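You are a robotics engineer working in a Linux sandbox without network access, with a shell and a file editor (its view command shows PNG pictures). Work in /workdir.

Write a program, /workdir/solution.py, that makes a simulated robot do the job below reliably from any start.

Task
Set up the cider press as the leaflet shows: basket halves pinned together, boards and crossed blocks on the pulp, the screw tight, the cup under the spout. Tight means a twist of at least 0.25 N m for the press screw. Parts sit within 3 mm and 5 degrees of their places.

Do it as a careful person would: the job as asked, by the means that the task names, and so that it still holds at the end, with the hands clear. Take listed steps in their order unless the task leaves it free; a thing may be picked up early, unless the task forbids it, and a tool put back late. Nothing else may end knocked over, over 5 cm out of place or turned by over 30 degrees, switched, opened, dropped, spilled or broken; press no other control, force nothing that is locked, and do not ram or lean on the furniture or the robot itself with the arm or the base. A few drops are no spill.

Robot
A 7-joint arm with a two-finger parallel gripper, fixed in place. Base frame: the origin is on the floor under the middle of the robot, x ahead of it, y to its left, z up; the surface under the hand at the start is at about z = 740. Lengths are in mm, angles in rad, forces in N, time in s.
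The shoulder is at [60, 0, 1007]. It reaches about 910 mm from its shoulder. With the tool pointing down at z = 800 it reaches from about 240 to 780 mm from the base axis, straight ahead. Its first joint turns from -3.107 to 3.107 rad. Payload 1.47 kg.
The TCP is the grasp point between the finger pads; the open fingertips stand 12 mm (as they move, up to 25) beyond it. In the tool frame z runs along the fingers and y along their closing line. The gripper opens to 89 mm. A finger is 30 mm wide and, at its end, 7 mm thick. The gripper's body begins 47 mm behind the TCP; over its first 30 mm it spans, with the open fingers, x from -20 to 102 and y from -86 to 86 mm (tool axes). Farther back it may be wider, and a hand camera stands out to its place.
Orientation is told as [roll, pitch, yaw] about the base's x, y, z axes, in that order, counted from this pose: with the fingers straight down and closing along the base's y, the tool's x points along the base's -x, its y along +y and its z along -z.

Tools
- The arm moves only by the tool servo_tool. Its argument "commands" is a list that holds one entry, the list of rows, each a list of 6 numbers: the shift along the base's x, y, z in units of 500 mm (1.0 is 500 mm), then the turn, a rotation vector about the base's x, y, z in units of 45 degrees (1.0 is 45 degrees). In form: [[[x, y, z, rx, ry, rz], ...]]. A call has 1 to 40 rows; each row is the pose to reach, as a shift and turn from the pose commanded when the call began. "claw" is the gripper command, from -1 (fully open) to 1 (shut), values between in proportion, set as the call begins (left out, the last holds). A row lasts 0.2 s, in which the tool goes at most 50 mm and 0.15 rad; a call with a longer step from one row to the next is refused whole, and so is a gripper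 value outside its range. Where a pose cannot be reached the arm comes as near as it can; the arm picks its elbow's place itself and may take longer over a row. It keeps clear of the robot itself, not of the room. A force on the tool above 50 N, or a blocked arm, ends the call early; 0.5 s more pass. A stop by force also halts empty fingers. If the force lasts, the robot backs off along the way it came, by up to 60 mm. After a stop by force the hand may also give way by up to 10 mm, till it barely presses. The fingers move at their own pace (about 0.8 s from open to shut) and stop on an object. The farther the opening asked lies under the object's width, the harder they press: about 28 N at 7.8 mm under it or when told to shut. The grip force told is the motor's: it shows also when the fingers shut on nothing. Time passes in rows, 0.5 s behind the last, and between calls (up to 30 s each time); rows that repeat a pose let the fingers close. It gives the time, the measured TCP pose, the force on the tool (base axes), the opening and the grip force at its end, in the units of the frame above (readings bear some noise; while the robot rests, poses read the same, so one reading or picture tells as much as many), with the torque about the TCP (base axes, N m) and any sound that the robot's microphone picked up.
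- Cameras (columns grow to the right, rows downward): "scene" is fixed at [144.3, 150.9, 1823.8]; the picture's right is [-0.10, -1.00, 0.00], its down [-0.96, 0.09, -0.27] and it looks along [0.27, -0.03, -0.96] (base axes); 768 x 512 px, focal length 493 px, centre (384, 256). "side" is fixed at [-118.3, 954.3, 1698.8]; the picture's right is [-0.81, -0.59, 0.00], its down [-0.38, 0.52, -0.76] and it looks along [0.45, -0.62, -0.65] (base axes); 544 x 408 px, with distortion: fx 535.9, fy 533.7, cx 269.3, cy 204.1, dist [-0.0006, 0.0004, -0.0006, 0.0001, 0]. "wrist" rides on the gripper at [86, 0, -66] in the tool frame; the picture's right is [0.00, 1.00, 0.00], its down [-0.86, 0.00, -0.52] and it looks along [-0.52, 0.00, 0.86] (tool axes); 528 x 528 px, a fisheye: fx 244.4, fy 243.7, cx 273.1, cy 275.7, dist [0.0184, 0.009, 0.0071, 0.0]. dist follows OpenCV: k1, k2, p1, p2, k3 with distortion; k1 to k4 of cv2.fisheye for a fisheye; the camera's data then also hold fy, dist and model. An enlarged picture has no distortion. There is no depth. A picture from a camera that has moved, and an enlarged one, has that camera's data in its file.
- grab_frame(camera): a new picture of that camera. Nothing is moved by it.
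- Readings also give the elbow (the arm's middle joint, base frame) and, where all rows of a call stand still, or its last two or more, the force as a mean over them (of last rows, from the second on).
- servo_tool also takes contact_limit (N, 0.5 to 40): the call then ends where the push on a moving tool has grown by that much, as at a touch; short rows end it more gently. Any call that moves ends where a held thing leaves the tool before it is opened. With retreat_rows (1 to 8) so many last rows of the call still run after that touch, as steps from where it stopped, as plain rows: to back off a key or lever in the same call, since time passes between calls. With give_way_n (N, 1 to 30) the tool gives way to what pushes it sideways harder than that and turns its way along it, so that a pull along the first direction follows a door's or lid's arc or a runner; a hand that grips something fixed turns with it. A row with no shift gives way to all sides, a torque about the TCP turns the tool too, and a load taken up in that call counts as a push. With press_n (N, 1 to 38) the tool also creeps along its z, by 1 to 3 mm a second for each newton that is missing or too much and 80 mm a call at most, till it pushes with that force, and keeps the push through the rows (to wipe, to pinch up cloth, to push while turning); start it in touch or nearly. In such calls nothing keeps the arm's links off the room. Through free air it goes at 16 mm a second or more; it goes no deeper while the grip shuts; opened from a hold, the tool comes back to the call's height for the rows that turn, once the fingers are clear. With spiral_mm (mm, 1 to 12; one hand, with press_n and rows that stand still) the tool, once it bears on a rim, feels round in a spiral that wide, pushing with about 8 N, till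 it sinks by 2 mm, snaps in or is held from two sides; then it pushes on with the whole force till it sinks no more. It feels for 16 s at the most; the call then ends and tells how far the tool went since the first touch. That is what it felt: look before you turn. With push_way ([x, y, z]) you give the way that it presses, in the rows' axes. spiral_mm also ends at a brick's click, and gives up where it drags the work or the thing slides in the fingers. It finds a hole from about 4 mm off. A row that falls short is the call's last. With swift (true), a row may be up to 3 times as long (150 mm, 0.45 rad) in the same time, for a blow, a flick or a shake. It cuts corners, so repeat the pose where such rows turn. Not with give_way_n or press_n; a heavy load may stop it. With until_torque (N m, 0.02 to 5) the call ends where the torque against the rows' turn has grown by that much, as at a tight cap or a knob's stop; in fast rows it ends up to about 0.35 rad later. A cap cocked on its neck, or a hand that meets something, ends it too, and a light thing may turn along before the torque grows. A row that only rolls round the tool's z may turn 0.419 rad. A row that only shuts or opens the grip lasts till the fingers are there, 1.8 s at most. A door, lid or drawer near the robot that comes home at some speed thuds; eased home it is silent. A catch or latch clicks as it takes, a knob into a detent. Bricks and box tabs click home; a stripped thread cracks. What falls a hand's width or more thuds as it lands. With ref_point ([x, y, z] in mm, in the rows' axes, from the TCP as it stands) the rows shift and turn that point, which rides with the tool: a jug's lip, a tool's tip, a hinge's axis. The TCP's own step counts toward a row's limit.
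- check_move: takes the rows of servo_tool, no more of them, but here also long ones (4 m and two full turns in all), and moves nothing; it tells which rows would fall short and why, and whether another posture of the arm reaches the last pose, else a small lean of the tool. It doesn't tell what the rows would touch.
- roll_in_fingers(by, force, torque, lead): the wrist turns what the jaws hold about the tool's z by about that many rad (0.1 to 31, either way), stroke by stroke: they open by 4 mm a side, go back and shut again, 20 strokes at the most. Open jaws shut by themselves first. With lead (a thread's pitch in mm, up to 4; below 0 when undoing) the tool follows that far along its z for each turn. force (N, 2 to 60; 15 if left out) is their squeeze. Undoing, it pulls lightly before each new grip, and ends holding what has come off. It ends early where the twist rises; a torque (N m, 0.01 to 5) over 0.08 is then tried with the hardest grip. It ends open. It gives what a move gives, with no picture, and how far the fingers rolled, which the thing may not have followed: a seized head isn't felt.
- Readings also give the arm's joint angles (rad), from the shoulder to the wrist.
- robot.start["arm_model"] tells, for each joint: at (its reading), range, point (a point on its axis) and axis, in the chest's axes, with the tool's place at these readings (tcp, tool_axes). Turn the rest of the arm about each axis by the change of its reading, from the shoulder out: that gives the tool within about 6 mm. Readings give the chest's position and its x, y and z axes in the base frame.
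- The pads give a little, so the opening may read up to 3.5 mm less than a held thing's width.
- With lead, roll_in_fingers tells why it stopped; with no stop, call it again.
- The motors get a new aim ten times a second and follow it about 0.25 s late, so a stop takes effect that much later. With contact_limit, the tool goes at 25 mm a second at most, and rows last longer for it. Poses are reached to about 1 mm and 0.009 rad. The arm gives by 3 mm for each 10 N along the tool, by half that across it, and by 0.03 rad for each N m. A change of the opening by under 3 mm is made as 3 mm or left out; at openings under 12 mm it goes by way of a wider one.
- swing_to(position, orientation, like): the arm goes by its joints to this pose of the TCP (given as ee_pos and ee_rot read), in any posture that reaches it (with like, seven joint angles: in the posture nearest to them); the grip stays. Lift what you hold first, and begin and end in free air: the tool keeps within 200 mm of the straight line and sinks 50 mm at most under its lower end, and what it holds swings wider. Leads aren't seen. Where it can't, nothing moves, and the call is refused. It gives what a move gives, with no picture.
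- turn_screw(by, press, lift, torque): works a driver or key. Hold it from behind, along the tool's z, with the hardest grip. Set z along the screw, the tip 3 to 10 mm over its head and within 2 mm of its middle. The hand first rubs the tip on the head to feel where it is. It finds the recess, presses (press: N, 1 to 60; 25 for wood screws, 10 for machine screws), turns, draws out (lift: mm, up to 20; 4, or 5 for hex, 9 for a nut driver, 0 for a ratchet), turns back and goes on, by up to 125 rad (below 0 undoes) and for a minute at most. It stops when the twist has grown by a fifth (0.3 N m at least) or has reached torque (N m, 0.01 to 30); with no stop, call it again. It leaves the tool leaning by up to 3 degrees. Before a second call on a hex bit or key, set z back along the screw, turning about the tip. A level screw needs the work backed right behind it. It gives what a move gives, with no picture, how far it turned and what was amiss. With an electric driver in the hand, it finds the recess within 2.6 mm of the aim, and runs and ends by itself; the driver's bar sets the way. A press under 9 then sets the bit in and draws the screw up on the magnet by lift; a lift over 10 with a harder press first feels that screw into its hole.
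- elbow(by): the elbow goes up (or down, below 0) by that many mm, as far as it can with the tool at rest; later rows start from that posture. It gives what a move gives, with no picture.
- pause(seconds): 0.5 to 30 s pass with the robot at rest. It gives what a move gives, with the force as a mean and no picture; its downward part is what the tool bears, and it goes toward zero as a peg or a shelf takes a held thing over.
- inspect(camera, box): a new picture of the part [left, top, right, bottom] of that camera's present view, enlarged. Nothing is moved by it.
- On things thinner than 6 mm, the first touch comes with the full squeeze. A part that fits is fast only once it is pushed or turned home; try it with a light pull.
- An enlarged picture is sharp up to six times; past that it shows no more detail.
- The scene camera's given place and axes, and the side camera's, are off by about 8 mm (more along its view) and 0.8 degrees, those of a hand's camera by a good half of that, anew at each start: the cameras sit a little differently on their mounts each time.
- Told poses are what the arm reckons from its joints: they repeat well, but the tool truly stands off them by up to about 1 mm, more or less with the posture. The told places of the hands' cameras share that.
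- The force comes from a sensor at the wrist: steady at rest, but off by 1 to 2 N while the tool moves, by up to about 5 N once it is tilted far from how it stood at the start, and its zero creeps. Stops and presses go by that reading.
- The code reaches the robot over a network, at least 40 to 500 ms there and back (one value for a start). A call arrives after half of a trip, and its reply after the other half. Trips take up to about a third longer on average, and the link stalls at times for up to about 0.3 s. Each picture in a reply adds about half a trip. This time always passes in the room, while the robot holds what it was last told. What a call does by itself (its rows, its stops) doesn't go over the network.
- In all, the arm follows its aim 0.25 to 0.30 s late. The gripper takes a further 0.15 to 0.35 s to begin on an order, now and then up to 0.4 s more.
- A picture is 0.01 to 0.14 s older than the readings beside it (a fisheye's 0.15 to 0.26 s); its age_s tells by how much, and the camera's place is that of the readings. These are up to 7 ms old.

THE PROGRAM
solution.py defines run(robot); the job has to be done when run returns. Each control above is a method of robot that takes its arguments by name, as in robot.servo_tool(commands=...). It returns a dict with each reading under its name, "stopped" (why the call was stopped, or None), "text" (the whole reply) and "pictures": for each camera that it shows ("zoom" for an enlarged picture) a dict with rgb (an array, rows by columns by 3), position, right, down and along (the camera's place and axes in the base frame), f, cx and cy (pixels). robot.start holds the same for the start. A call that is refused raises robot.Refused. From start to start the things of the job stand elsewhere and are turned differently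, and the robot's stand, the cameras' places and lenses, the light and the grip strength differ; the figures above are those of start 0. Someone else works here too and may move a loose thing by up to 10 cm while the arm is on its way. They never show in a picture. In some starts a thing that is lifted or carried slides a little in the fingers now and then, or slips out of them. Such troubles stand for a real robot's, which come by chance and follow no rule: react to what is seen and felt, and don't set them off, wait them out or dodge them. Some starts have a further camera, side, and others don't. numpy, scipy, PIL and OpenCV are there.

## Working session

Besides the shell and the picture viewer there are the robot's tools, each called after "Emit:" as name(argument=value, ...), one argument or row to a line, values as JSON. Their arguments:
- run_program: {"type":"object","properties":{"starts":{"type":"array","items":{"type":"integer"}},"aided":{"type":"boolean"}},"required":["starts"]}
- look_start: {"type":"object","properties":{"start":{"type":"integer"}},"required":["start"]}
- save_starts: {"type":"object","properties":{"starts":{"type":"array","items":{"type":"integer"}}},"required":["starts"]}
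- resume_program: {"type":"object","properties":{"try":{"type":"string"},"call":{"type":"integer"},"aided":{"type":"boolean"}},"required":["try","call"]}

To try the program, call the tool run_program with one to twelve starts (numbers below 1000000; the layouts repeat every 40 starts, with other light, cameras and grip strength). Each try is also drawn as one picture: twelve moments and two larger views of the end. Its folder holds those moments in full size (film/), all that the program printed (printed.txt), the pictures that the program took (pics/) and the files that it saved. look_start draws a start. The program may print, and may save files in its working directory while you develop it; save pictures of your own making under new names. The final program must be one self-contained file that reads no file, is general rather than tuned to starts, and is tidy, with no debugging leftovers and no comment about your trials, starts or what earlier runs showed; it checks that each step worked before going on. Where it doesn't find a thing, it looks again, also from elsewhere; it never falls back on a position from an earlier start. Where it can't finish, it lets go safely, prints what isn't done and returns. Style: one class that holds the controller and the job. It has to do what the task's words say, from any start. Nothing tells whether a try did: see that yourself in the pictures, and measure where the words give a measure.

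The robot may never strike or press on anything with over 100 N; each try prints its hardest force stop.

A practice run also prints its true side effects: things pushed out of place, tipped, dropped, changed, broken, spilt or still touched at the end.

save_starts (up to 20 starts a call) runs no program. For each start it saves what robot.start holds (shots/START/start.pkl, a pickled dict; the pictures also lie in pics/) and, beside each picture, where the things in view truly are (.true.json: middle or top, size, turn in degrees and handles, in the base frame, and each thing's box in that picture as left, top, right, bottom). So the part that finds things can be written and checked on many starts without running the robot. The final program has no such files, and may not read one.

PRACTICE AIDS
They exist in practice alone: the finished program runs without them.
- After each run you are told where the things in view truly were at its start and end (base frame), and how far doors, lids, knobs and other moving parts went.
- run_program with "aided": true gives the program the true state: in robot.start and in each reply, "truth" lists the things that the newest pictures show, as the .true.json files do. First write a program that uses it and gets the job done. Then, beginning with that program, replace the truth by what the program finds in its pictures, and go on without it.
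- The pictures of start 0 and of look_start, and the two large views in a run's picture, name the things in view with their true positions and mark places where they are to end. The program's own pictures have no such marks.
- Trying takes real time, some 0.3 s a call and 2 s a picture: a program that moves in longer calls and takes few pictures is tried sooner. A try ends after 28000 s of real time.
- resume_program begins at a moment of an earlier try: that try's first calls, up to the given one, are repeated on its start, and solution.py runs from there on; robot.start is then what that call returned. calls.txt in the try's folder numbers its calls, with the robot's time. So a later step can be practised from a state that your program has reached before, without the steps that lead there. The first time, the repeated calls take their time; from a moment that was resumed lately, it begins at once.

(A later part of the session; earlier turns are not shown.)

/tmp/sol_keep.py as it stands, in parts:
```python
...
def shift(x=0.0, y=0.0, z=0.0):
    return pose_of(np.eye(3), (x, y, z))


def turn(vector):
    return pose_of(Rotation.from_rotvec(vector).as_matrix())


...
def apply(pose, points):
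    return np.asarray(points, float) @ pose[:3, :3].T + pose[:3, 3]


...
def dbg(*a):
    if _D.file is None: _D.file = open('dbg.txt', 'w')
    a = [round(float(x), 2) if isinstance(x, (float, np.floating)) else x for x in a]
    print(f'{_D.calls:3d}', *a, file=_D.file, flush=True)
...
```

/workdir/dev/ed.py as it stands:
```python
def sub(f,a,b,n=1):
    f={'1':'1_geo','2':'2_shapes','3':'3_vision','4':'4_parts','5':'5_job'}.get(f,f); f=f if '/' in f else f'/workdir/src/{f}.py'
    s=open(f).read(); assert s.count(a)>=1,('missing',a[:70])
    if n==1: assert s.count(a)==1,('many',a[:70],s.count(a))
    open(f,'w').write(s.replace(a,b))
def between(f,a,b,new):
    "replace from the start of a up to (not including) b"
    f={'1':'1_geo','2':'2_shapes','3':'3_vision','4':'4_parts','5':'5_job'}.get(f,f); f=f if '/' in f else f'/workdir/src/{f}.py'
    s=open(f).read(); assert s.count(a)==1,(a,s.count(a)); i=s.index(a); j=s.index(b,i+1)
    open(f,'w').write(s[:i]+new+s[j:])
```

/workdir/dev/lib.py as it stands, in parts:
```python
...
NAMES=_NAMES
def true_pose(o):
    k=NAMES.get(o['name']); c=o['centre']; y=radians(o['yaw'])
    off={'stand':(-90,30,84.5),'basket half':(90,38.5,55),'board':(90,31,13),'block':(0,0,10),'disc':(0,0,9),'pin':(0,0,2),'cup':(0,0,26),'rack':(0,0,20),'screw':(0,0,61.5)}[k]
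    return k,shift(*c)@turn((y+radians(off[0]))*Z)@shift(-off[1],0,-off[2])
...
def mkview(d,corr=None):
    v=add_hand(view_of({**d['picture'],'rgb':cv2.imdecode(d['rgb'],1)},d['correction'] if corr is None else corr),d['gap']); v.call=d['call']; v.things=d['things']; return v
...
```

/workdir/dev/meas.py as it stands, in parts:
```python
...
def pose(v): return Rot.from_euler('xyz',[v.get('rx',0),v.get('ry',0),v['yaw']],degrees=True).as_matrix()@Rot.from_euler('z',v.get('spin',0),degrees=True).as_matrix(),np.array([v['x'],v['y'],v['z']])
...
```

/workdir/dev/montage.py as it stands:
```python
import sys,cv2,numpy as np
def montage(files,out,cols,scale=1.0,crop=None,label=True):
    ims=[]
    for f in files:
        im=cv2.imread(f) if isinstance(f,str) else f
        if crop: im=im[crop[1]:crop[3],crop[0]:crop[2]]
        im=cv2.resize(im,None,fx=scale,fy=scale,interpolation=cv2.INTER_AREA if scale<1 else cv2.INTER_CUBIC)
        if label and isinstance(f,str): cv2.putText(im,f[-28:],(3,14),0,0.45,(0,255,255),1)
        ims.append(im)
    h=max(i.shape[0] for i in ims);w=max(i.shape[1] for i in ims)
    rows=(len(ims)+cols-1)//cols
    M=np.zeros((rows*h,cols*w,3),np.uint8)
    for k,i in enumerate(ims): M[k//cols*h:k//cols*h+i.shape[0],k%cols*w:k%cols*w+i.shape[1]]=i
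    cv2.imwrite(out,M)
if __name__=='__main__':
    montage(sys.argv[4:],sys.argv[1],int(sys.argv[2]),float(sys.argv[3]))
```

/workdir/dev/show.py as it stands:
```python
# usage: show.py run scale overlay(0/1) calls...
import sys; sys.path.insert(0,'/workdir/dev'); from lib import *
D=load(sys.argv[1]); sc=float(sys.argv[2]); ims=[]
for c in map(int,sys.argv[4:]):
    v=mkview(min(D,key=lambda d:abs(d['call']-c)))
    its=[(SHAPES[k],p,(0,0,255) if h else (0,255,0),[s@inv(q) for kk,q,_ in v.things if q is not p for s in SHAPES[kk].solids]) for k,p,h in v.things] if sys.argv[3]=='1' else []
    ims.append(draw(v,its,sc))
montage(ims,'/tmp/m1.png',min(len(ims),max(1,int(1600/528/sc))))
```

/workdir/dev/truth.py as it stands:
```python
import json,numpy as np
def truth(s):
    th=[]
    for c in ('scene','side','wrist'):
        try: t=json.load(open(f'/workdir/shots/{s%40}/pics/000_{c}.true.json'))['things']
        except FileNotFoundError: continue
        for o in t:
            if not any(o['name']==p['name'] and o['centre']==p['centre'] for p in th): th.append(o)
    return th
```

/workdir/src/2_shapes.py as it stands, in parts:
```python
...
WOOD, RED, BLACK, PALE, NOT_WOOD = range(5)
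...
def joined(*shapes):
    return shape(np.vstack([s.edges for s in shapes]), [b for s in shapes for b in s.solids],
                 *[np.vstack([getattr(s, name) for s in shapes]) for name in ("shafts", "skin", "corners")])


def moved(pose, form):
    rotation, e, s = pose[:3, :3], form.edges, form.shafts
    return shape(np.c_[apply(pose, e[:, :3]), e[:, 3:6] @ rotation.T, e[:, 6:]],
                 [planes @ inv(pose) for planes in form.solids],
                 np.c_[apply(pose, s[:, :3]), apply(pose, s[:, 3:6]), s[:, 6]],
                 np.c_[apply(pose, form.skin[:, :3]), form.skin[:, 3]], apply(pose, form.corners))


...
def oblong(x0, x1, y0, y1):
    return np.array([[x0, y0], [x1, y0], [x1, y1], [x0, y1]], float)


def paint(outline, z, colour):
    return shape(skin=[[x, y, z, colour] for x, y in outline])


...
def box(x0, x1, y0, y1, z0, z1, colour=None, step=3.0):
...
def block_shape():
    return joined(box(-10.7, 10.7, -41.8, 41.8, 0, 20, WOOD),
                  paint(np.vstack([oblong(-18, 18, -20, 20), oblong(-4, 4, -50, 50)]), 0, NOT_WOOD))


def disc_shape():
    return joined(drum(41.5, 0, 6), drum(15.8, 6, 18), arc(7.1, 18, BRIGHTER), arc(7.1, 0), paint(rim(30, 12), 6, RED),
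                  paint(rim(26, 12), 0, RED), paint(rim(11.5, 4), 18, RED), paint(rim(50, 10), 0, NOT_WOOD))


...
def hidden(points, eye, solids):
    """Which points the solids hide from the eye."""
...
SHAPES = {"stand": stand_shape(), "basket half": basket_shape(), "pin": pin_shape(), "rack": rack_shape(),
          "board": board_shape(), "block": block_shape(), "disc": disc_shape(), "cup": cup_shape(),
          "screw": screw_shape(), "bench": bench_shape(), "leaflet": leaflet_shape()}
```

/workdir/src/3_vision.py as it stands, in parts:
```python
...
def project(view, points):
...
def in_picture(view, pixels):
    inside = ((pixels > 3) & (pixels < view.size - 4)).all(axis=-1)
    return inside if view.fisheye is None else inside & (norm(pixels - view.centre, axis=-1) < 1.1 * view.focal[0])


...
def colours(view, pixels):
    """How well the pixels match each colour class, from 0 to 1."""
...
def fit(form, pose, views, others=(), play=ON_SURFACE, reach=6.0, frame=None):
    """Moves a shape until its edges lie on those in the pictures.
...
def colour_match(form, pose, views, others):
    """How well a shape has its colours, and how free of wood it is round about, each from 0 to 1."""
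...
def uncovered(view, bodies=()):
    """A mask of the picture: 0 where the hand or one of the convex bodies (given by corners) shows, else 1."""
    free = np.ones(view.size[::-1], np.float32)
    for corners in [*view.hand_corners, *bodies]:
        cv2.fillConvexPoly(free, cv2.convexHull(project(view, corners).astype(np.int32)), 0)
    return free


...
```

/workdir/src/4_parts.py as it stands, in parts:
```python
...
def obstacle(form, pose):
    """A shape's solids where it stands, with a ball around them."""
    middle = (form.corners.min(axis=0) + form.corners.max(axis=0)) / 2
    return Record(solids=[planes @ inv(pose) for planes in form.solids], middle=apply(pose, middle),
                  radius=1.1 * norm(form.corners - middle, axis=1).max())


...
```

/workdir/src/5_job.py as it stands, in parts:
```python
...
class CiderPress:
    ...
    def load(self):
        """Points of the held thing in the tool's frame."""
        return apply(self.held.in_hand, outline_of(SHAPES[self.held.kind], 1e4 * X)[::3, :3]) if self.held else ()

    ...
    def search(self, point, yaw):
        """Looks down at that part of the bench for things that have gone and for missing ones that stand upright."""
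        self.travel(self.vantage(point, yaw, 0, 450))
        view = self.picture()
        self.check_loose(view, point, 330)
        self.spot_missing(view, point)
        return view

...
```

```bash
cd /workdir; for s in 147 81 82 83 84 85 86 88; do echo "== $s"; grep "SETBACK\|SLIP\|HARD\|INJECT\|DROPS\|lifted" runs/034_start$s/dbg.txt | grep -v "SETBACK injected" | cut -c1-120 | head -24; done
```

```text
== 147
  0 DROPS ['basket half', 'block', 'screw', 'disc']
 78 SETBACK the block is not where it was
101 INJECT block [486. 333. 148.]
159 INJECT basket half [644. 468. 108.]
246 SETBACK the basket half is not where it was
603 INJECT disc [561. 348. 260.]
652 INJECT screw [166. 487. 441.]
873 SETBACK a screw was not found
1052 SETBACK a screw was not found
1233 SETBACK a screw was not found
== 81
  0 DROPS ['basket half', 'block', 'screw', 'disc']
 56 INJECT basket half [648. 491. 233.]
 88 SETBACK the press is not where it was
343 INJECT block [249. 490. 263.]
386 SETBACK something has been moved near the block
542 INJECT disc [569. 257. 154.]
592 INJECT screw [502.  46. 148.]
800 SETBACK the screw is not where it was
933 SETBACK no grip was found for the screw
1087 SETBACK no grip was found for the screw
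1220 SETBACK no grip was found for the screw
1234 SETBACK no grip was found for the screw
== 82
  0 DROPS ['basket half', 'pin', 'cup']
 53 INJECT basket half [586. 245. 164.]
153 SETBACK the basket half is not where it was
204 INJECT pin [ 353. -202.  248.]
301 SETBACK no free way for the arm
315 SETBACK something has been moved near the pin
638 INJECT cup [328.  85. 114.]
706 SETBACK the cup is not where it was
== 83
  0 DROPS ['pin', 'disc', 'cup']
 77 SETBACK the fingers missed the block
 99 SETBACK the press is not where it was
127 SETBACK the press is not where it was
259 INJECT pin [382. 286. 211.]
530 SETBACK no grip was found for the pin
723 SETBACK no grip was found for the pin
789 SETBACK no grip was found for the pin
1033 SETBACK no grip was found for the pin
1095 SETBACK no grip was found for the pin
1347 SETBACK no grip was found for the pin
== 84
  0 DROPS ['pin', 'board', 'disc', 'block']
 83    SLIP at [728.  17. 974.] gap 0.0
 83 SETBACK the basket half has slipped out
168 INJECT pin [508.  87. 241.]
223 SETBACK no grip was found for the pin
296 SETBACK something has been moved near the screw
317 SETBACK something has been moved near the pin
413 SETBACK no grip was found for the pin
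435 SETBACK no grip was found for the pin
541 SETBACK no grip was found for the pin
624 SETBACK no grip was found for the pin
== 85
  0 DROPS ['pin', 'disc', 'cup']
123 INJECT pin [ 384. -177.  197.]
389 INJECT disc [ 496. -156.  199.]
480 INJECT cup [430. 204. 177.]
546 SETBACK the cup is not where it was
== 86
  0 DROPS ['basket half', 'block', 'screw', 'disc']
 54 INJECT basket half [663. -34. 165.]
128 SETBACK the basket half is not where it was
220 SETBACK the basket half is not where it was
264    lifted elbow [-0.36  0.05  0.44 -0.   -0.18 -0.21  0.01]
272 SETBACK the basket half is not where it was
335 SETBACK the basket half is not where it was
551 INJECT block [358. 358. 257.]
678 INJECT disc [579.  -4. 264.]
748 INJECT screw [ 456. -361.  199.]
== 88
  0 DROPS ['basket half', 'block', 'screw', 'disc']
 49 INJECT basket half [720. 324. 157.]
101 SETBACK the fingers missed the basket half
339 INJECT block [271. 487. 263.]
415 SETBACK the block did not go down into its place
483 SETBACK the block did not go down into its place
574 SETBACK the block did not go down into its place
641 SETBACK the block did not go down into its place
741 SETBACK the block is not where it was
758 SETBACK the fingers met something on their way to the block
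759    SLIP at [-87. 734. 778.] gap 88.3
769 SETBACK the block is not where it was
889 INJECT disc [449. 357. 261.]
946 SETBACK the disc is not where it was
1007 INJECT screw [553. 239. 440.]
```

```bash
cd /workdir; awk '$1>=339 && $1<=400' runs/034_start88/dbg.txt | grep -v "swing\|CHECK\|press " | cut -c1-160 | head -24; echo; awk '$1>=343 && $1<=470' runs/034_start81/dbg.txt | grep -v "swing\|CHECK\|press \|held\|review" | cut -c1-160 | head -40
```

```text
339 INJECT block [271. 487. 263.]
341 SETBACK injected
349    again block 0.17 0.21 0.28 E(257.1 177.0 -0.0) z-0.0
349    novel [14.48 11.05  3.04  2.97  2.68  2.67] [276. 470.] [119. 545.] [326. 147.] [981. 382.]
357    again block 0.08 0.64 0.74 E(-134.3 259.4 0.0) z0.0
357    novel [12.77 11.8   9.75  6.31  4.33  4.17] [ 112. 1181.] [167. 414.] [-151. 1144.] [132. 559.]
357 missing []
361    review board 0.82 191 [-0.1 0.1 -0.0 | -0.0 -0.0 -0.2] E(-0.1 -0.2 0.0) z159.0
361    review board 0.78 195 [0.3 0.0 -0.0 | 0.0 0.0 -0.1] E(-0.6 0.1 0.0) z159.0
361 grip block [0.0 5.2 30.5 | -11.8 11.8 89.4] 32 2.44 to [0.0 -26.0 185.0 | 0.0 0.0 90.0] 
366    track block 1.0 0.86 77 [-1.4 -0.1 0.0 | 0.0 0.0 -0.5]
368    track block 1.0 0.86 76 [0.0 0.1 0.0 | 0.0 -0.0 0.4]
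371    track block 0.99 0.68 81 [0.6 -0.5 -0.0 | -0.0 -0.0 -0.8]
371    bias 22.1 E(0.9 -0.8 0.0) z0.0 
374    held 0.99 0.95 81 [-0.2 0.1 0.3 | 0.1 0.2 -0.2] 22.1 T(0.2 0.4 0.5) M(-0.2 0.1 0.3) tilt 0/0
376    stop stopped in row 8: the force on the tool changed by of 8 [1.7 -0.8 -3.2 | -0.0 0.1 -0.3] [-0.4 -0.1  1. ]
377    held 1.0 0.95 81 [-0.1 0.1 0.1 | 0.1 0.3 -0.3] 22.1 T(0.6 1.2 -0.4) M(-0.0 0.1 0.1) tilt 0/0
378    stop stopped in row 5: the force on the tool changed by of 14 [4.6 0.3 -15.7 | 0.1 0.6 -0.1] [-0.4  0.1  0.8]
379    held 1.0 0.92 81 [-0.1 0.1 0.1 | 0.1 0.4 -0.3] 22.1 T(0.5 1.4 -0.5) M(0.0 0.1 0.1) tilt 1/1
379    short 15.4 [-0.4  0.1  0.8] E(-0.3 -0.1 -0.6) z200.4
381    held 1.0 0.93 81 [0.3 0.1 0.1 | 0.1 0.0 -0.3] 22.1 T(0.5 0.3 -0.3) M(0.3 0.1 0.1) tilt 0/0
382    stop stopped in row 5: the force on the tool changed by of 14 [4.6 -0.5 -15.6 | -0.3 -0.0 0.2] [-0.2 -0.1  1. ]
383    held 1.0 0.94 81 [0.3 0.1 0.1 | 0.1 0.0 -0.3] 22.1 T(0.9 1.1 -0.3) M(0.3 0.1 0.1) tilt 0/0
383    short 15.5 [-0.2 -0.1  1. ] E(-0.4 -0.7 -0.5) z200.5

343 INJECT block [249. 490. 263.]
344    TEXT heard: thud
345 SETBACK injected
352    novel [50.03 11.71 11.37 10.82  7.32  7.1 ] [278. 470.] [723. 977.] [851. 812.] [991. 585.]
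352 missing []
355 grip block [0.0 5.2 30.5 | -11.8 11.8 89.4] 32 2.17 to [0.0 -26.0 185.0 | 0.0 0.0 90.0] 
360    track block 0.99 0.93 105 [0.3 -0.6 0.0 | 0.0 0.0 -0.1]
362    track block 0.97 0.97 78 [0.3 -0.1 0.0 | 0.0 -0.0 -0.5]
365    track block 0.98 0.85 81 [-0.2 -0.1 -0.0 | -0.0 0.0 0.1]
365    bias 22.0 E(-0.3 0.7 0.0) z0.0 
373    short -0.2 [-0.8 -0.5  1.3] E(-0.2 0.4 -0.2) z184.8
379 grip block [0.0 5.2 30.5 | -11.8 11.8 89.4] 32 2.31 to [0.0 26.0 185.0 | 0.0 0.0 90.0] 
386    doubt block 0.47 0.89 86 [4.1 -0.8 -0.0 | 0.0 0.0 -6.4] E(-175.1 269.1 0.0) z0.0
386 SETBACK something has been moved near the block
394    doubt cup 0.94 0.89 271 [0.7 0.9 0.6 | 0.0 -0.0 -0.0] E(-1.0 -0.1 0.0) z0.0
399    again block 0.01 0.51 0.6 E(-219.2 297.3 0.0) z0.0
401    again block 0.06 0.6 0.61 E(-243.8 274.7 -0.0) z-0.0
403    again block 0.08 0.42 0.49 E(-347.4 378.1 0.0) z0.0
405    again block 0.1 0.54 0.55 E(-211.5 305.0 0.0) z0.0
407    again block 0.11 0.68 0.69 E(-175.1 270.7 -0.0) z-0.0
407 missing []
410 grip block [-0.0 -5.2 30.5 | 11.8 11.8 -89.4] 32 2.83 to [0.0 26.0 185.0 | 0.0 0.0 90.0] 
416    track block 0.89 0.88 105 [-0.6 1.0 0.0 | -0.0 -0.0 0.0]
418    track block 1.0 0.94 78 [-0.1 -0.4 0.0 | 0.0 -0.0 0.0]
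421    track block 0.96 0.9 80 [-0.5 0.2 -0.0 | 0.0 -0.0 0.3]
421    bias 22.0 E(-0.3 0.2 -0.0) z-0.0 
429    short 0.2 [-0.4 -0.1  2.3] E(-0.8 0.5 0.2) z185.2
435 grip block [0.0 11.9 31.6 | -23.5 23.5 87.8] 32 2.67 to [-26.0 0.0 205.0 | 0.0 0.0 0.0] 
441    track block 0.97 0.98 98 [0.4 0.2 0.0 | -0.0 0.0 0.1]
443    track block 1.0 1.0 71 [0.3 -0.1 0.0 | -0.0 0.0 -0.0]
446    track block 1.0 0.77 71 [0.3 -0.4 -0.0 | -0.0 0.0 0.1]
446    bias 22.0 E(0.8 0.7 0.0) z0.0 
454    short -0.1 [-0.3 -0.7  2.9] E(0.0 -0.3 -0.1) z204.9
460 grip block [0.0 -6.8 30.5 | -11.8 11.8 89.4] 32 2.65 to [26.0 0.0 205.0 | 0.0 0.0 0.0] 
467    doubt block 0.56 0.67 94 [0.3 0.5 -0.0 | 0.0 -0.0 -2.5] E(-288.1 187.7 0.0) z0.0
469    track block 0.7 0.98 105 [1.9 -0.5 0.0 | 0.0 -0.0 2.8]
```

View /workdir/runs/034_start88/film.png

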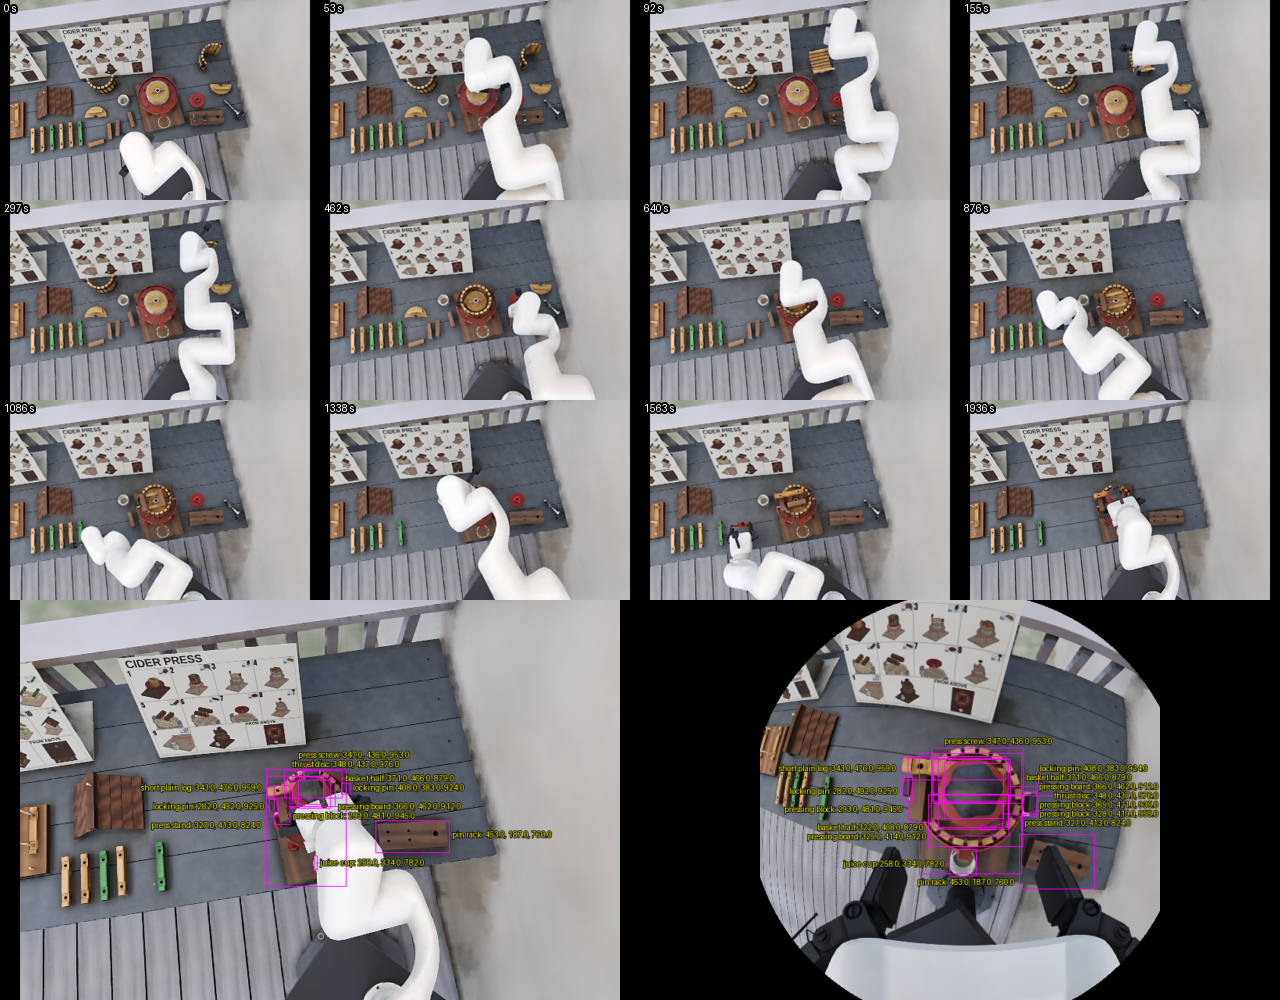

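```bash
cd /workdir; python3 - <<'E'
import glob,re,numpy as np,collections
T=collections.defaultdict(list); C=[]; A=[]
for f in sorted(glob.glob('runs/0[23]*/dbg.txt')):
    if int(f[5:8])<25: continue
    for l in open(f):
        m=re.search(r'track (\D+?) ([\d.]+) ([\d.]+) (\d+)',l)
        if m: T[m[1]].append((float(m[2])*(.7+.3*float(m[3])),f[5:17].rstrip('/db'),l.split()[0]))
        m=re.search(r'cand block \[(.*?)\] (\d+) E\((\S+) (\S+) (\S+)\)',l)
        if m:
            v=list(map(float,m[1].split())); e=max(abs(float(m[i])) for i in (3,4,5)); C.append((e<6,round(v[2]*(.7+.3*v[3]),2),v[4],f[5:17].rstrip('/db')))
        m=re.search(r'again (\D+?) ([\d.]+) ([\d.]+) ([\d.]+) E\((\S+) (\S+) (\S+)\)',l)
        if m: A.append((m[1],max(abs(float(m[i])) for i in (5,6,7))<6,float(m[3])))
for k,v in T.items():
    q=np.array([x[0] for x in v]); print(k,len(q),np.round(np.percentile(q,[0,1,5,25,50]),2))
print([(round(a,2),b,c) for a,b,c in sorted(T['block'])[:22]])
print('real',sorted((c[1],c[2]) for c in C if c[0])); print('false',sorted(c[1:] for c in C if not c[0]))
print(sorted(A))
E
sed -n '/^def colour_match/,/^def [a-bd-z]/p' src/3_vision.py
```

```text
basket half 517 [0.1  0.13 0.56 0.69 0.73]
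board 349 [0.06 0.83 0.86 0.92 0.95]
pin 427 [0.44 0.62 0.66 0.71 0.86]
block 623 [0.07 0.41 0.61 0.9  0.96]
disc 141 [0.04 0.28 0.75 0.87 0.94]
screw 210 [0.14 0.33 0.59 0.69 0.76]
cup 141 [0.03 0.28 0.78 0.86 0.9 ]
[(0.07, '031_start111', '227'), (0.08, '031_start78', '268'), (0.13, '030_start98', '266'), (0.15, '026_start63', '45'), (0.25, '034_start147', '78'), (0.36, '034_start88', '741'), (0.4, '034_start88', '769'), (0.44, '034_start147', '533'), (0.46, '034_start88', '755'), (0.47, '034_start88', '799'), (0.48, '034_start88', '846'), (0.48, '034_start88', '757'), (0.51, '034_start88', '796'), (0.53, '034_start83', '75'), (0.54, '034_start81', '496'), (0.54, '034_start88', '864'), (0.55, '034_start88', '866'), (0.55, '034_start88', '862'), (0.55, '034_start88', '819'), (0.55, '034_start88', '821'), (0.56, '034_start81', '494'), (0.57, '034_start88', '842')]
real [(0.41, 1.0), (0.42, 1.0), (0.46, 1.0), (0.48, 1.0), (0.53, 1.0), (0.56, 0.88), (0.56, 0.89), (0.57, 0.88), (0.59, 0.94), (0.61, 0.95), (0.62, 0.8), (0.62, 1.0), (0.62, 1.0), (0.64, 1.0), (0.67, 0.98), (0.67, 0.98), (0.68, 0.95), (0.68, 1.0), (0.69, 1.0), (0.72, 1.0), (0.79, 1.0), (0.79, 1.0), (0.89, 0.83), (0.89, 1.0), (0.9, 0.92), (0.97, 1.0), (0.97, 1.0), (0.98, 0.83)]
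false [(0.62, 0.67, '034_start83'), (0.63, 1.0, '031_start101'), (0.63, 1.0, '031_start101'), (0.63, 1.0, '031_start76'), (0.63, 1.0, '032_start116'), (0.65, 0.75, '034_start88'), (0.68, 1.0, '027_start53'), (0.75, 1.0, '025_start52'), (0.75, 1.0, '032_start110'), (0.78, 1.0, '027_start55')]
[('basket half', True, 0.37), ('block', False, 0.21), ('block', False, 0.41), ('block', False, 0.42), ('block', False, 0.44), ('block', False, 0.44), ('block', False, 0.51), ('block', False, 0.54), ('block', False, 0.56), ('block', False, 0.58), ('block', False, 0.58), ('block', False, 0.6), ('block', False, 0.63), ('block', False, 0.64), ('block', False, 0.68), ('block', False, 0.68), ('block', True, 0.81), ('cup', True, 0.67), ('pin', False, 0.0), ('pin', False, 0.0), ('pin', False, 0.0), ('rack', False, 0.44), ('rack', True, 0.59), ('rack', True, 0.95), ('screw', False, 0.19), ('screw', True, 0.55), ('screw', True, 0.69), ('screw', True, 0.77)]
def colour_match(form, pose, views, others):
    """How well a shape has its colours, and how free of wood it is round about, each from 0 to 1."""
    placed, matches = moved(pose, form), []
    for view in views:
        skin = placed.skin[in_picture(view, project(view, placed.skin[:, :3]))]
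        skin = skin[~hidden(skin[:, :3], view.pose[:3, 3], placed.solids + view.hand + others)]
        if len(skin):
            found = colours(view, project(view, skin[None, :, :3]))[:, 0]
            matches += zip(skin[:, 3] == NOT_WOOD, found[skin[:, 3].astype(int), np.arange(len(skin))])
    own, halo = ([match for outer, match in matches if outer == wanted] for wanted in (False, True))
    return np.mean(own) if own else 0.7, np.mean(halo) if halo else 1.0


def uncovered(view, bodies=()):
```

```bash
cd /workdir; python3 - <<'E'
import glob,re,numpy as np,collections
T=collections.defaultdict(list)
for f in sorted(glob.glob('runs/0[23]*/dbg.txt')):
    if int(f[5:8])<25 or 'start88' in f or 'start81' in f: continue
    for l in open(f):
        m=re.search(r'track (\D+?) ([\d.]+) ([\d.]+) (\d+)',l)
        if m: T[m[1]].append((round(float(m[2])*(.7+.3*float(m[3])),2),float(m[2]),f[5:17].rstrip('/db'),l.split()[0]))
print(sorted(T['block'])[:20])
E
awk '$1>=66 && $1<=78' runs/034_start83/dbg.txt | cut -c1-150;  awk '$1>=525 && $1<=545' runs/034_start147/dbg.txt | cut -c1-150; python3 dev/show.py 34_81 0.8 1 407 469 471 474; grep -n "block" src/2_shapes.py
```

```text
[(0.07, 0.1, '031_start111', '227'), (0.08, 0.11, '031_start78', '268'), (0.13, 0.18, '030_start98', '266'), (0.15, 0.21, '026_start63', '45'), (0.25, 0.3, '034_start147', '78'), (0.44, 0.48, '034_start147', '533'), (0.53, 0.53, '034_start83', '75'), (0.57, 0.67, '034_start83', '73'), (0.59, 0.59, '031_start76', '351'), (0.59, 0.66, '034_start147', '530'), (0.61, 0.61, '031_start76', '318'), (0.62, 0.62, '031_start76', '316'), (0.62, 0.62, '031_start76', '353'), (0.72, 0.72, '030_start66', '390'), (0.74, 0.81, '025_start63', '454'), (0.74, 0.87, '025_start63', '554'), (0.75, 0.87, '031_start70', '321'),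 (0.76, 0.86, '030_start68', '46'), (0.76, 0.88, '031_start69', '253'), (0.77, 0.86, '032_start116', '438')]
 66    doubt board 0.85 0.89 260 [1.8 -2.3 0.0 | -0.0 -0.0 -0.1] E(1.5 -0.6 0.0) z0.0
 66    doubt cup 0.93 0.93 203 [-2.2 0.4 0.9 | -0.0 0.0 -0.0] E(0.7 -0.7 0.0) z0.0
 67 missing []
 67 CHECKPOINT
 67 grip block [-12.4 0.0 24.4 | -68.9 0.0 166.3] 89 15.27 to [-120.0 760.0 740.0 | 0.0 0.0 135.0] 
 68    swing [-0.43  0.1   0.63  0.06 -0.79 -0.17  0.42] 80.75 None
 71    doubt block 0.65 0.5 99 [3.2 3.1 -0.1 | -0.0 0.0 -0.3] E(-119.0 193.3 -0.0) z-0.0
 73    track block 0.67 0.5 101 [-0.3 -0.8 0.0 | 0.0 -0.0 -0.2]
 75    track block 0.53 1.0 101 [3.5 0.6 -0.0 | -0.0 -0.0 0.7]
 77 SETBACK the fingers missed the block
528    track block 0.86 0.69 80 [-3.4 -0.6 0.0 | -0.0 -0.0 -0.4]
530    track block 0.66 0.65 79 [-0.8 0.8 0.0 | 0.0 0.0 0.4]
533    track block 0.48 0.73 71 [0.2 2.6 0.0 | -0.0 0.0 -0.1]
533    bias 83.8 E(-4.0 1.1 -5.0) z0.0 
536    held 0.81 1.0 92 [1.3 0.0 -1.3 | 0.0 -0.9 -0.0] 83.8 T(-0.2 -0.9 0.0) M(1.1 0.0 -1.3) tilt 0/1
537    press 0.77 133 [-0.9 -0.7 0.0 | -0.0 0.0 0.1]
539    held 0.89 1.0 92 [0.9 0.0 -0.9 | 0.0 -0.4 -0.1] 83.8 T(-0.4 -0.7 -0.2) M(1.9 0.0 -2.3) tilt 1/1
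541    held 0.88 1.0 92 [0.8 0.0 -0.6 | -0.0 0.2 0.0] 83.8 T(-0.4 -1.0 -0.4) M(2.8 0.0 -2.8) tilt 2/0
541    short 0.2 [ 0.6 -0.4 -0.7] E(-1.7 0.5 -1.8) z205.2
149:def block_shape():
244:          "board": board_shape(), "block": block_shape(), "disc": disc_shape(), "cup": cup_shape(),
```

View /tmp/m1.png

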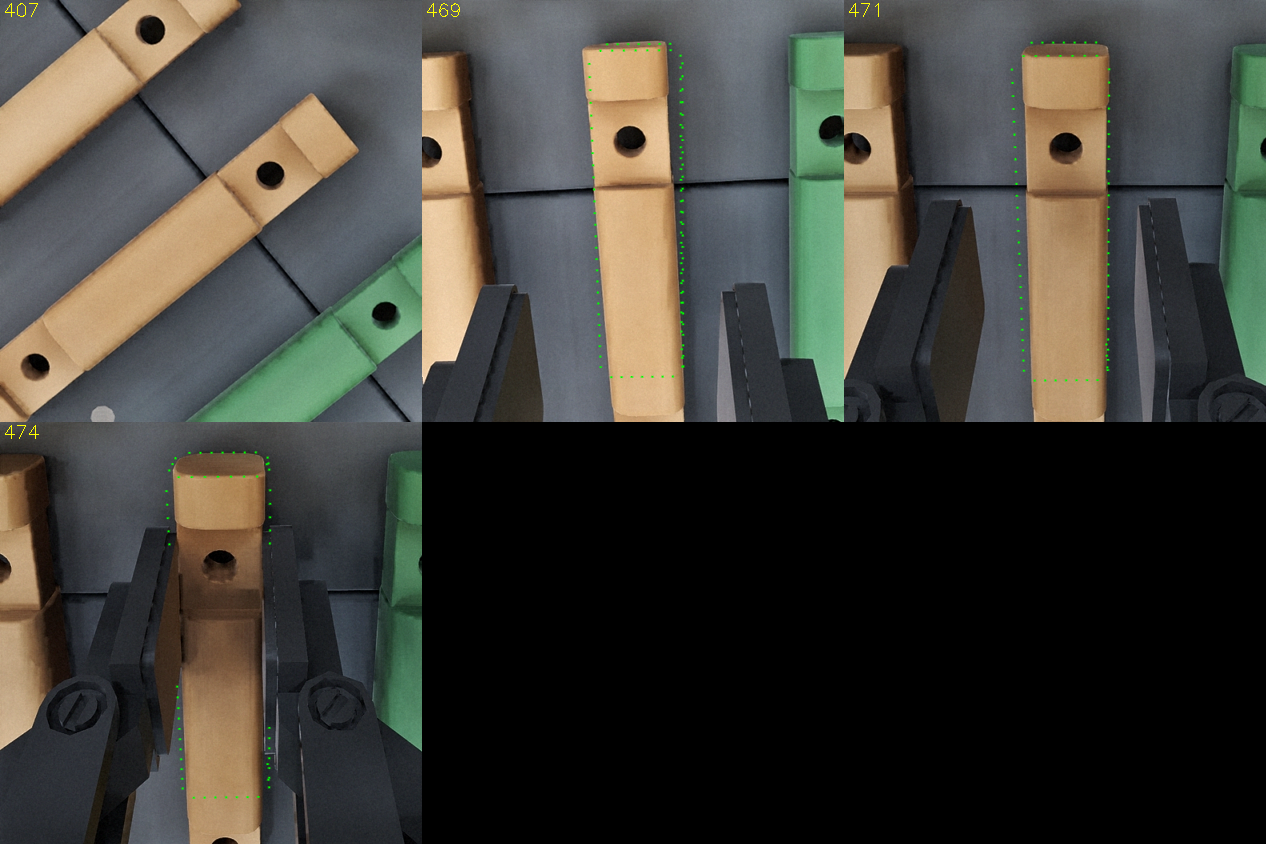

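```bash
cd /workdir; sed -n 1,40p src/2_shapes.py; sed -n '/^def block_shape/,/^def [c-z]/p' src/2_shapes.py; sed -n '/^def colours/,/^def [d-z]/p' src/3_vision.py; grep -n "alone" src/*.py | cut -c1-170; awk '$1<=66' runs/034_start83/dbg.txt | grep "cand\|again\|hunch\|miss" | cut -c1-150; python3 -c "
import json,glob
for f in sorted(glob.glob('shots/3/pics/*scene*.true.json'))[:1]:
    for o in json.load(open(f)): print(o if 'log' in str(o) else '',end='')
" | cut -c1-600
```

```text
# ---------------------------------------------------------------- models of the things
# A shape has edges (point, direction, change of colour from left to right), convex solids,
# round shafts (their outline depends on the view) and skin (point, colour).

WOOD, RED, BLACK, PALE, NOT_WOOD = range(5)
ANY, DARKER, BRIGHTER = (0, 0, 0), (-0.6, -0.6, -0.6), (0.6, 0.6, 0.6)
LESS_RED, LESS_WARM = (-1, 1, 0), (-1, 0, 1)


def shape(edges=(), solids=(), shafts=(), skin=(), corners=()):
    return Record(edges=np.reshape(edges, (-1, 9)), solids=list(solids), corners=np.reshape(corners, (-1, 3)),
                  shafts=np.reshape(shafts, (-1, 7)), skin=np.reshape(skin, (-1, 4)))


def joined(*shapes):
    return shape(np.vstack([s.edges for s in shapes]), [b for s in shapes for b in s.solids],
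                 *[np.vstack([getattr(s, name) for s in shapes]) for name in ("shafts", "skin", "corners")])


def moved(pose, form):
    rotation, e, s = pose[:3, :3], form.edges, form.shafts
    return shape(np.c_[apply(pose, e[:, :3]), e[:, 3:6] @ rotation.T, e[:, 6:]],
                 [planes @ inv(pose) for planes in form.solids],
                 np.c_[apply(pose, s[:, :3]), apply(pose, s[:, 3:6]), s[:, 6]],
                 np.c_[apply(pose, form.skin[:, :3]), form.skin[:, 3]], apply(pose, form.corners))


def points_of(form):
    return np.vstack([form.edges[:, :3], form.shafts[:, :6].reshape(-1, 3)])


def stroke(a, b, change=ANY, step=3.0):
    a, b = np.array(a, float), np.array(b, float)
    count = max(2, int(norm(b - a) / step))
    points = a + np.linspace(0, 1, count + 2)[1:-1, None] * (b - a)
    return shape(np.c_[points, np.tile(np.r_[unit(b - a), change], (count, 1))])


def rim(radius, count, start=0.0, end=2 * pi):
def block_shape():
    return joined(box(-10.7, 10.7, -41.8, 41.8, 0, 20, WOOD),
                  paint(np.vstack([oblong(-18, 18, -20, 20), oblong(-4, 4, -50, 50)]), 0, NOT_WOOD))


def disc_shape():
def colours(view, pixels):
    """How well the pixels match each colour class, from 0 to 1."""
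    bright, warm, red = np.moveaxis(sample(view.tones, pixels) - view.grey.astype(np.float32), -1, 0)
    warm = ramp(warm, 0.17, 0.33)
    wood = warm * ramp(red, 0.75, 0.55)
    return np.stack([wood, ramp(red, 0.3, 0.55), ramp(bright, -0.05, -0.35) * (1 - warm / 2),
                     ramp(bright, 0.1, 0.35), 1 - warm])


def outline_of(form, eye):
src/3_vision.py:180:                return Record(pose=pose, quality=0.0, edges=0.0, colour=0.0, alone=0.0, count=0)
src/3_vision.py:191:    colour, alone = colour_match(form, pose, views, others)
src/3_vision.py:192:    return Record(pose=pose, quality=edges * (0.7 + 0.3 * colour), edges=edges, colour=colour, alone=alone,
src/5_job.py:443:            for guess in sorted(rough, key=lambda guess: -guess.quality * (0.4 + 0.6 * guess.alone)):
 25    cand disc [0.86 0.6  0.78 1.   0.83] 149 E(-1.0 -4.4 -0.0) z-0.0
 25    cand cup [0.55 1.   0.68 1.   1.  ] 109 E(0.7 -0.7 0.0) z0.0
 25    cand block [0.94 0.65 0.62 1.   0.67] 111 E(-119.0 193.3 -0.0) z-0.0
 37    cand basket half [0.81 1.   0.81 0.97 1.  ] 581 E(1.3 -3.0 0.0) z0.0
 37    cand pin [0.79 1.   0.79 0.19 1.  ] 146 E(0.1 -1.5 0.0) z40.0
 37    cand pin [0.78 1.   0.76 0.4  1.  ] 181 E(-2.0 -0.8 0.0) z40.0
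```

```bash
cd /workdir; grep -n "NOT_WOOD" src/*.py | cut -c1-160; sed -n '/^def oblong/,/^def [a-np-z]/p;/^def paint/,/^def [a-oq-z]/p' src/2_shapes.py | head -20; cat > /tmp/e.py <<'E'
from ed import *
between('2','def block_shape():','def disc_shape():','''def block_shape():
    ends = [(x, side * y) for x in (-5, 0, 5) for y in (47, 52, 57) for side in (-1, 1)]
    return joined(box(-10.7, 10.7, -41.8, 41.8, 0, 20, WOOD),
                  paint(np.vstack([oblong(-18, 18, -20, 20), ends]), 0, NOT_WOOD))


''')
between('3','def colour_match(form, pose, views, others):','def uncovered(','''def colour_match(form, pose, views, others):
    """How well a shape has its colours, and how free of wood it is round about on its worse side, from 0 to 1."""
    placed, groups = moved(pose, form), ([], [], [])
    group = (form.skin[:, 3] == NOT_WOOD) * (1 + (form.skin[:, 1] > 0))
    for view in views:
        pixels = project(view, placed.skin[:, :3])
        shown = in_picture(view, pixels) & ~hidden(placed.skin[:, :3], view.pose[:3, 3],
                                                   placed.solids + view.hand + others)
        if shown.any():
            for k, matches in zip(np.flatnonzero(shown), colours(view, pixels[None, shown])[:, 0].T):
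                groups[group[k]].append(matches[int(form.skin[k, 3])])
    return np.mean(groups[0] or 0.7), min(np.mean(side or 1.0) for side in groups[1:])


''')
E
cd dev; PYTHONPATH=. python3 /tmp/e.py; cd ..; export OMP_NUM_THREADS=1; cat > /tmp/a.py <<'E'
import sys; sys.path.insert(0,'/workdir/dev')
from lib import *
import lib; lib.VERBOSE=False
real=[];logs=[]
for f in sorted(glob.glob('runs/03[0124]_*/views.pkl')):
    V=pickle.load(open(f,'rb')); grey=None; n=0
    for d in V[:60]:
        if d['call']>45: break
        v=mkview(d)
        zoom='model' not in d['picture'] or not d['picture'].get('model')
        if not zoom: grey=v.grey; continue
        if grey is None or d['call']<14: continue
        v.grey=grey
        oth=[pl for o in d['truth'] if NAMES.get(o['name']) in ('stand','basket half','board','rack','cup','disc') for pl in obstacle(SHAPES[true_pose(o)[0]],true_pose(o)[1]).solids]
        for o in d['truth']:
            if o['name'] in('pressing block','short plain log'):
                base=shift(*o['centre'][:2],740)@turn(radians(o['yaw'])*Z)
                for off in ([0] if 'block' in o['name'] else (-23,0,23)):
                    p=base@shift(y=off)
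                    px=project(v,apply(p,SHAPES['block'].corners))
                    if not in_picture(v,px).all(): continue
                    r=fit(SHAPES['block'],p,[v],oth,reach=5)
                    if r.quality>.3: (real if 'block' in o['name'] else logs).append((round(r.alone,2),round(r.quality,2),f[5:17],d['call']))
print(len(real),sorted(real)[:12]); print(len(logs),sorted(logs)[::-1][:14])
E
python3 /tmp/a.py
```

```text
src/2_shapes.py:6:WOOD, RED, BLACK, PALE, NOT_WOOD = range(5)
src/2_shapes.py:134:    return joined(box(-90, 90, -35, 35, 0, 40, WOOD, 7), paint(oblong(-102, 102, -47, 47), 0, NOT_WOOD))
src/2_shapes.py:145:                  paint(oblong(10, 14, -30, 30), 12.3, WOOD), paint(rim(68, 8, -1.5, 1.5), 0, NOT_WOOD),
src/2_shapes.py:146:                  paint(oblong(-8, -6, -30, 30), 0, NOT_WOOD))
src/2_shapes.py:151:                  paint(np.vstack([oblong(-18, 18, -20, 20), oblong(-4, 4, -50, 50)]), 0, NOT_WOOD))
src/2_shapes.py:156:                  paint(rim(26, 12), 0, RED), paint(rim(11.5, 4), 18, RED), paint(rim(50, 10), 0, NOT_WOOD))
src/3_vision.py:204:            matches += zip(skin[:, 3] == NOT_WOOD, found[skin[:, 3].astype(int), np.arange(len(skin))])
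src/3_vision.py:279:        for group in (skin[:, 3] == NOT_WOOD, skin[:, 3] != NOT_WOOD):
src/5_job.py:510:        bare = shape(form.edges, form.solids, form.shafts, form.skin[form.skin[:, 3] != NOT_WOOD], form.corners)
def oblong(x0, x1, y0, y1):
    return np.array([[x0, y0], [x1, y0], [x1, y1], [x0, y1]], float)


def paint(outline, z, colour):
def paint(outline, z, colour):
    return shape(skin=[[x, y, z, colour] for x, y in outline])


def hull(points):
155 [(np.float32(0.0), np.float64(0.86), '032_start92/', 22), (np.float32(0.25), np.float64(0.9), '031_start70/', 32), (np.float32(0.33), np.float64(0.95), '031_start101', 38), (np.float32(0.51), np.float64(1.0), '030_start62/', 22), (np.float32(0.57), np.float64(0.88), '031_start69/', 40), (np.float32(0.62), np.float64(0.85), '031_start70/', 37), (np.float32(0.64), np.float64(0.75), '032_start80/', 26), (np.float32(0.68), np.float64(0.79), '032_start112', 24), (np.float32(0.71), np.float64(0.76), '031_start76/', 23), (np.float32(0.71), np.float64(0.89), '032_start116', 22), (np.float32(0.73), np.float64(0.8), '034_start147', 41), (np.float32(0.74), np.float64(0.72), '031_start70/', 17)]
0 []
```

```bash
cd /workdir; export OMP_NUM_THREADS=1; cat > /tmp/a.py <<'E'
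import sys; sys.path.insert(0,'/workdir/dev')
from lib import *
import lib; lib.VERBOSE=False
logs=[]
for f in sorted(glob.glob('runs/03[024]_*/views.pkl')):
    V=pickle.load(open(f,'rb')); grey=None; n=0
    L={}
    for d in V:
        for o in d['truth']:
            if 'log' in o['name'] and o['centre'][2]<755: L.setdefault(o['name'],o)
    if not L: continue
    o=list(L.values())[0]; left=turn(radians(o['yaw'])*Z)[:3,1]
    c0=np.array(o['centre'])
    for d in V:
        if n>25: break
        zoom='model' not in d['picture'] or not d['picture'].get('model')
        if zoom and (grey is None or d['call']<14 or norm((d['picture']['position']-c0)[:2])>330): continue
        v=mkview(d)
        if not zoom: grey=v.grey; continue
        v.grey=grey
        for k in range(4):
                base=shift(*(c0+50*k*left)[:2],740)@turn(radians(o['yaw']+90)*Z)
                for off in (-23,0,23):
                    p=base@shift(y=off)
                    px=project(v,apply(p,SHAPES['block'].corners))
                    if not in_picture(v,px).all(): continue
                    r=fit(SHAPES['block'],p,[v],[],reach=5); n+=1
                    if r.quality>.3: logs.append((round(float(r.alone),2),round(float(r.quality),2),f[5:17],d['call'],k,off))
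print(len(logs),sorted(logs)[::-1][:14]); print(sorted(logs,key=lambda l:-l[1])[:10])
E
python3 /tmp/a.py
```

```text
308 [(1.0, 0.55, '034_start84/', 485, 3, 23), (1.0, 0.55, '034_start84/', 482, 3, 23), (1.0, 0.55, '034_start84/', 474, 3, 23), (1.0, 0.54, '032_start116', 350, 0, 23), (1.0, 0.53, '032_start116', 350, 0, -23), (1.0, 0.51, '032_start116', 350, 0, 0), (1.0, 0.46, '034_start84/', 474, 3, 0), (1.0, 0.44, '034_start84/', 485, 3, -23), (1.0, 0.43, '034_start83/', 18, 3, -23), (1.0, 0.41, '034_start83/', 21, 0, 0), (1.0, 0.41, '034_start81/', 395, 0, 23), (1.0, 0.41, '032_start116', 343, 0, -23), (1.0, 0.4, '034_start81/', 333, 0, 23), (1.0, 0.39, '034_start82/', 75, 0, -23)]
[(0.1, 0.75, '034_start84/', 485, 1, -23), (0.25, 0.67, '034_start81/', 405, 2, -23), (0.12, 0.67, '034_start84/', 20, 1, -23), (0.17, 0.66, '030_start68/', 18, 1, -23), (0.1, 0.66, '034_start84/', 20, 1, 0), (0.18, 0.66, '034_start85/', 49, 0, 23), (0.25, 0.64, '034_start88/', 745, 2, 23), (0.2, 0.63, '034_start83/', 63, 1, -23), (0.32, 0.62, '032_start87/', 17, 1, -23), (0.18, 0.62, '034_start81/', 43, 1, -23)]
```

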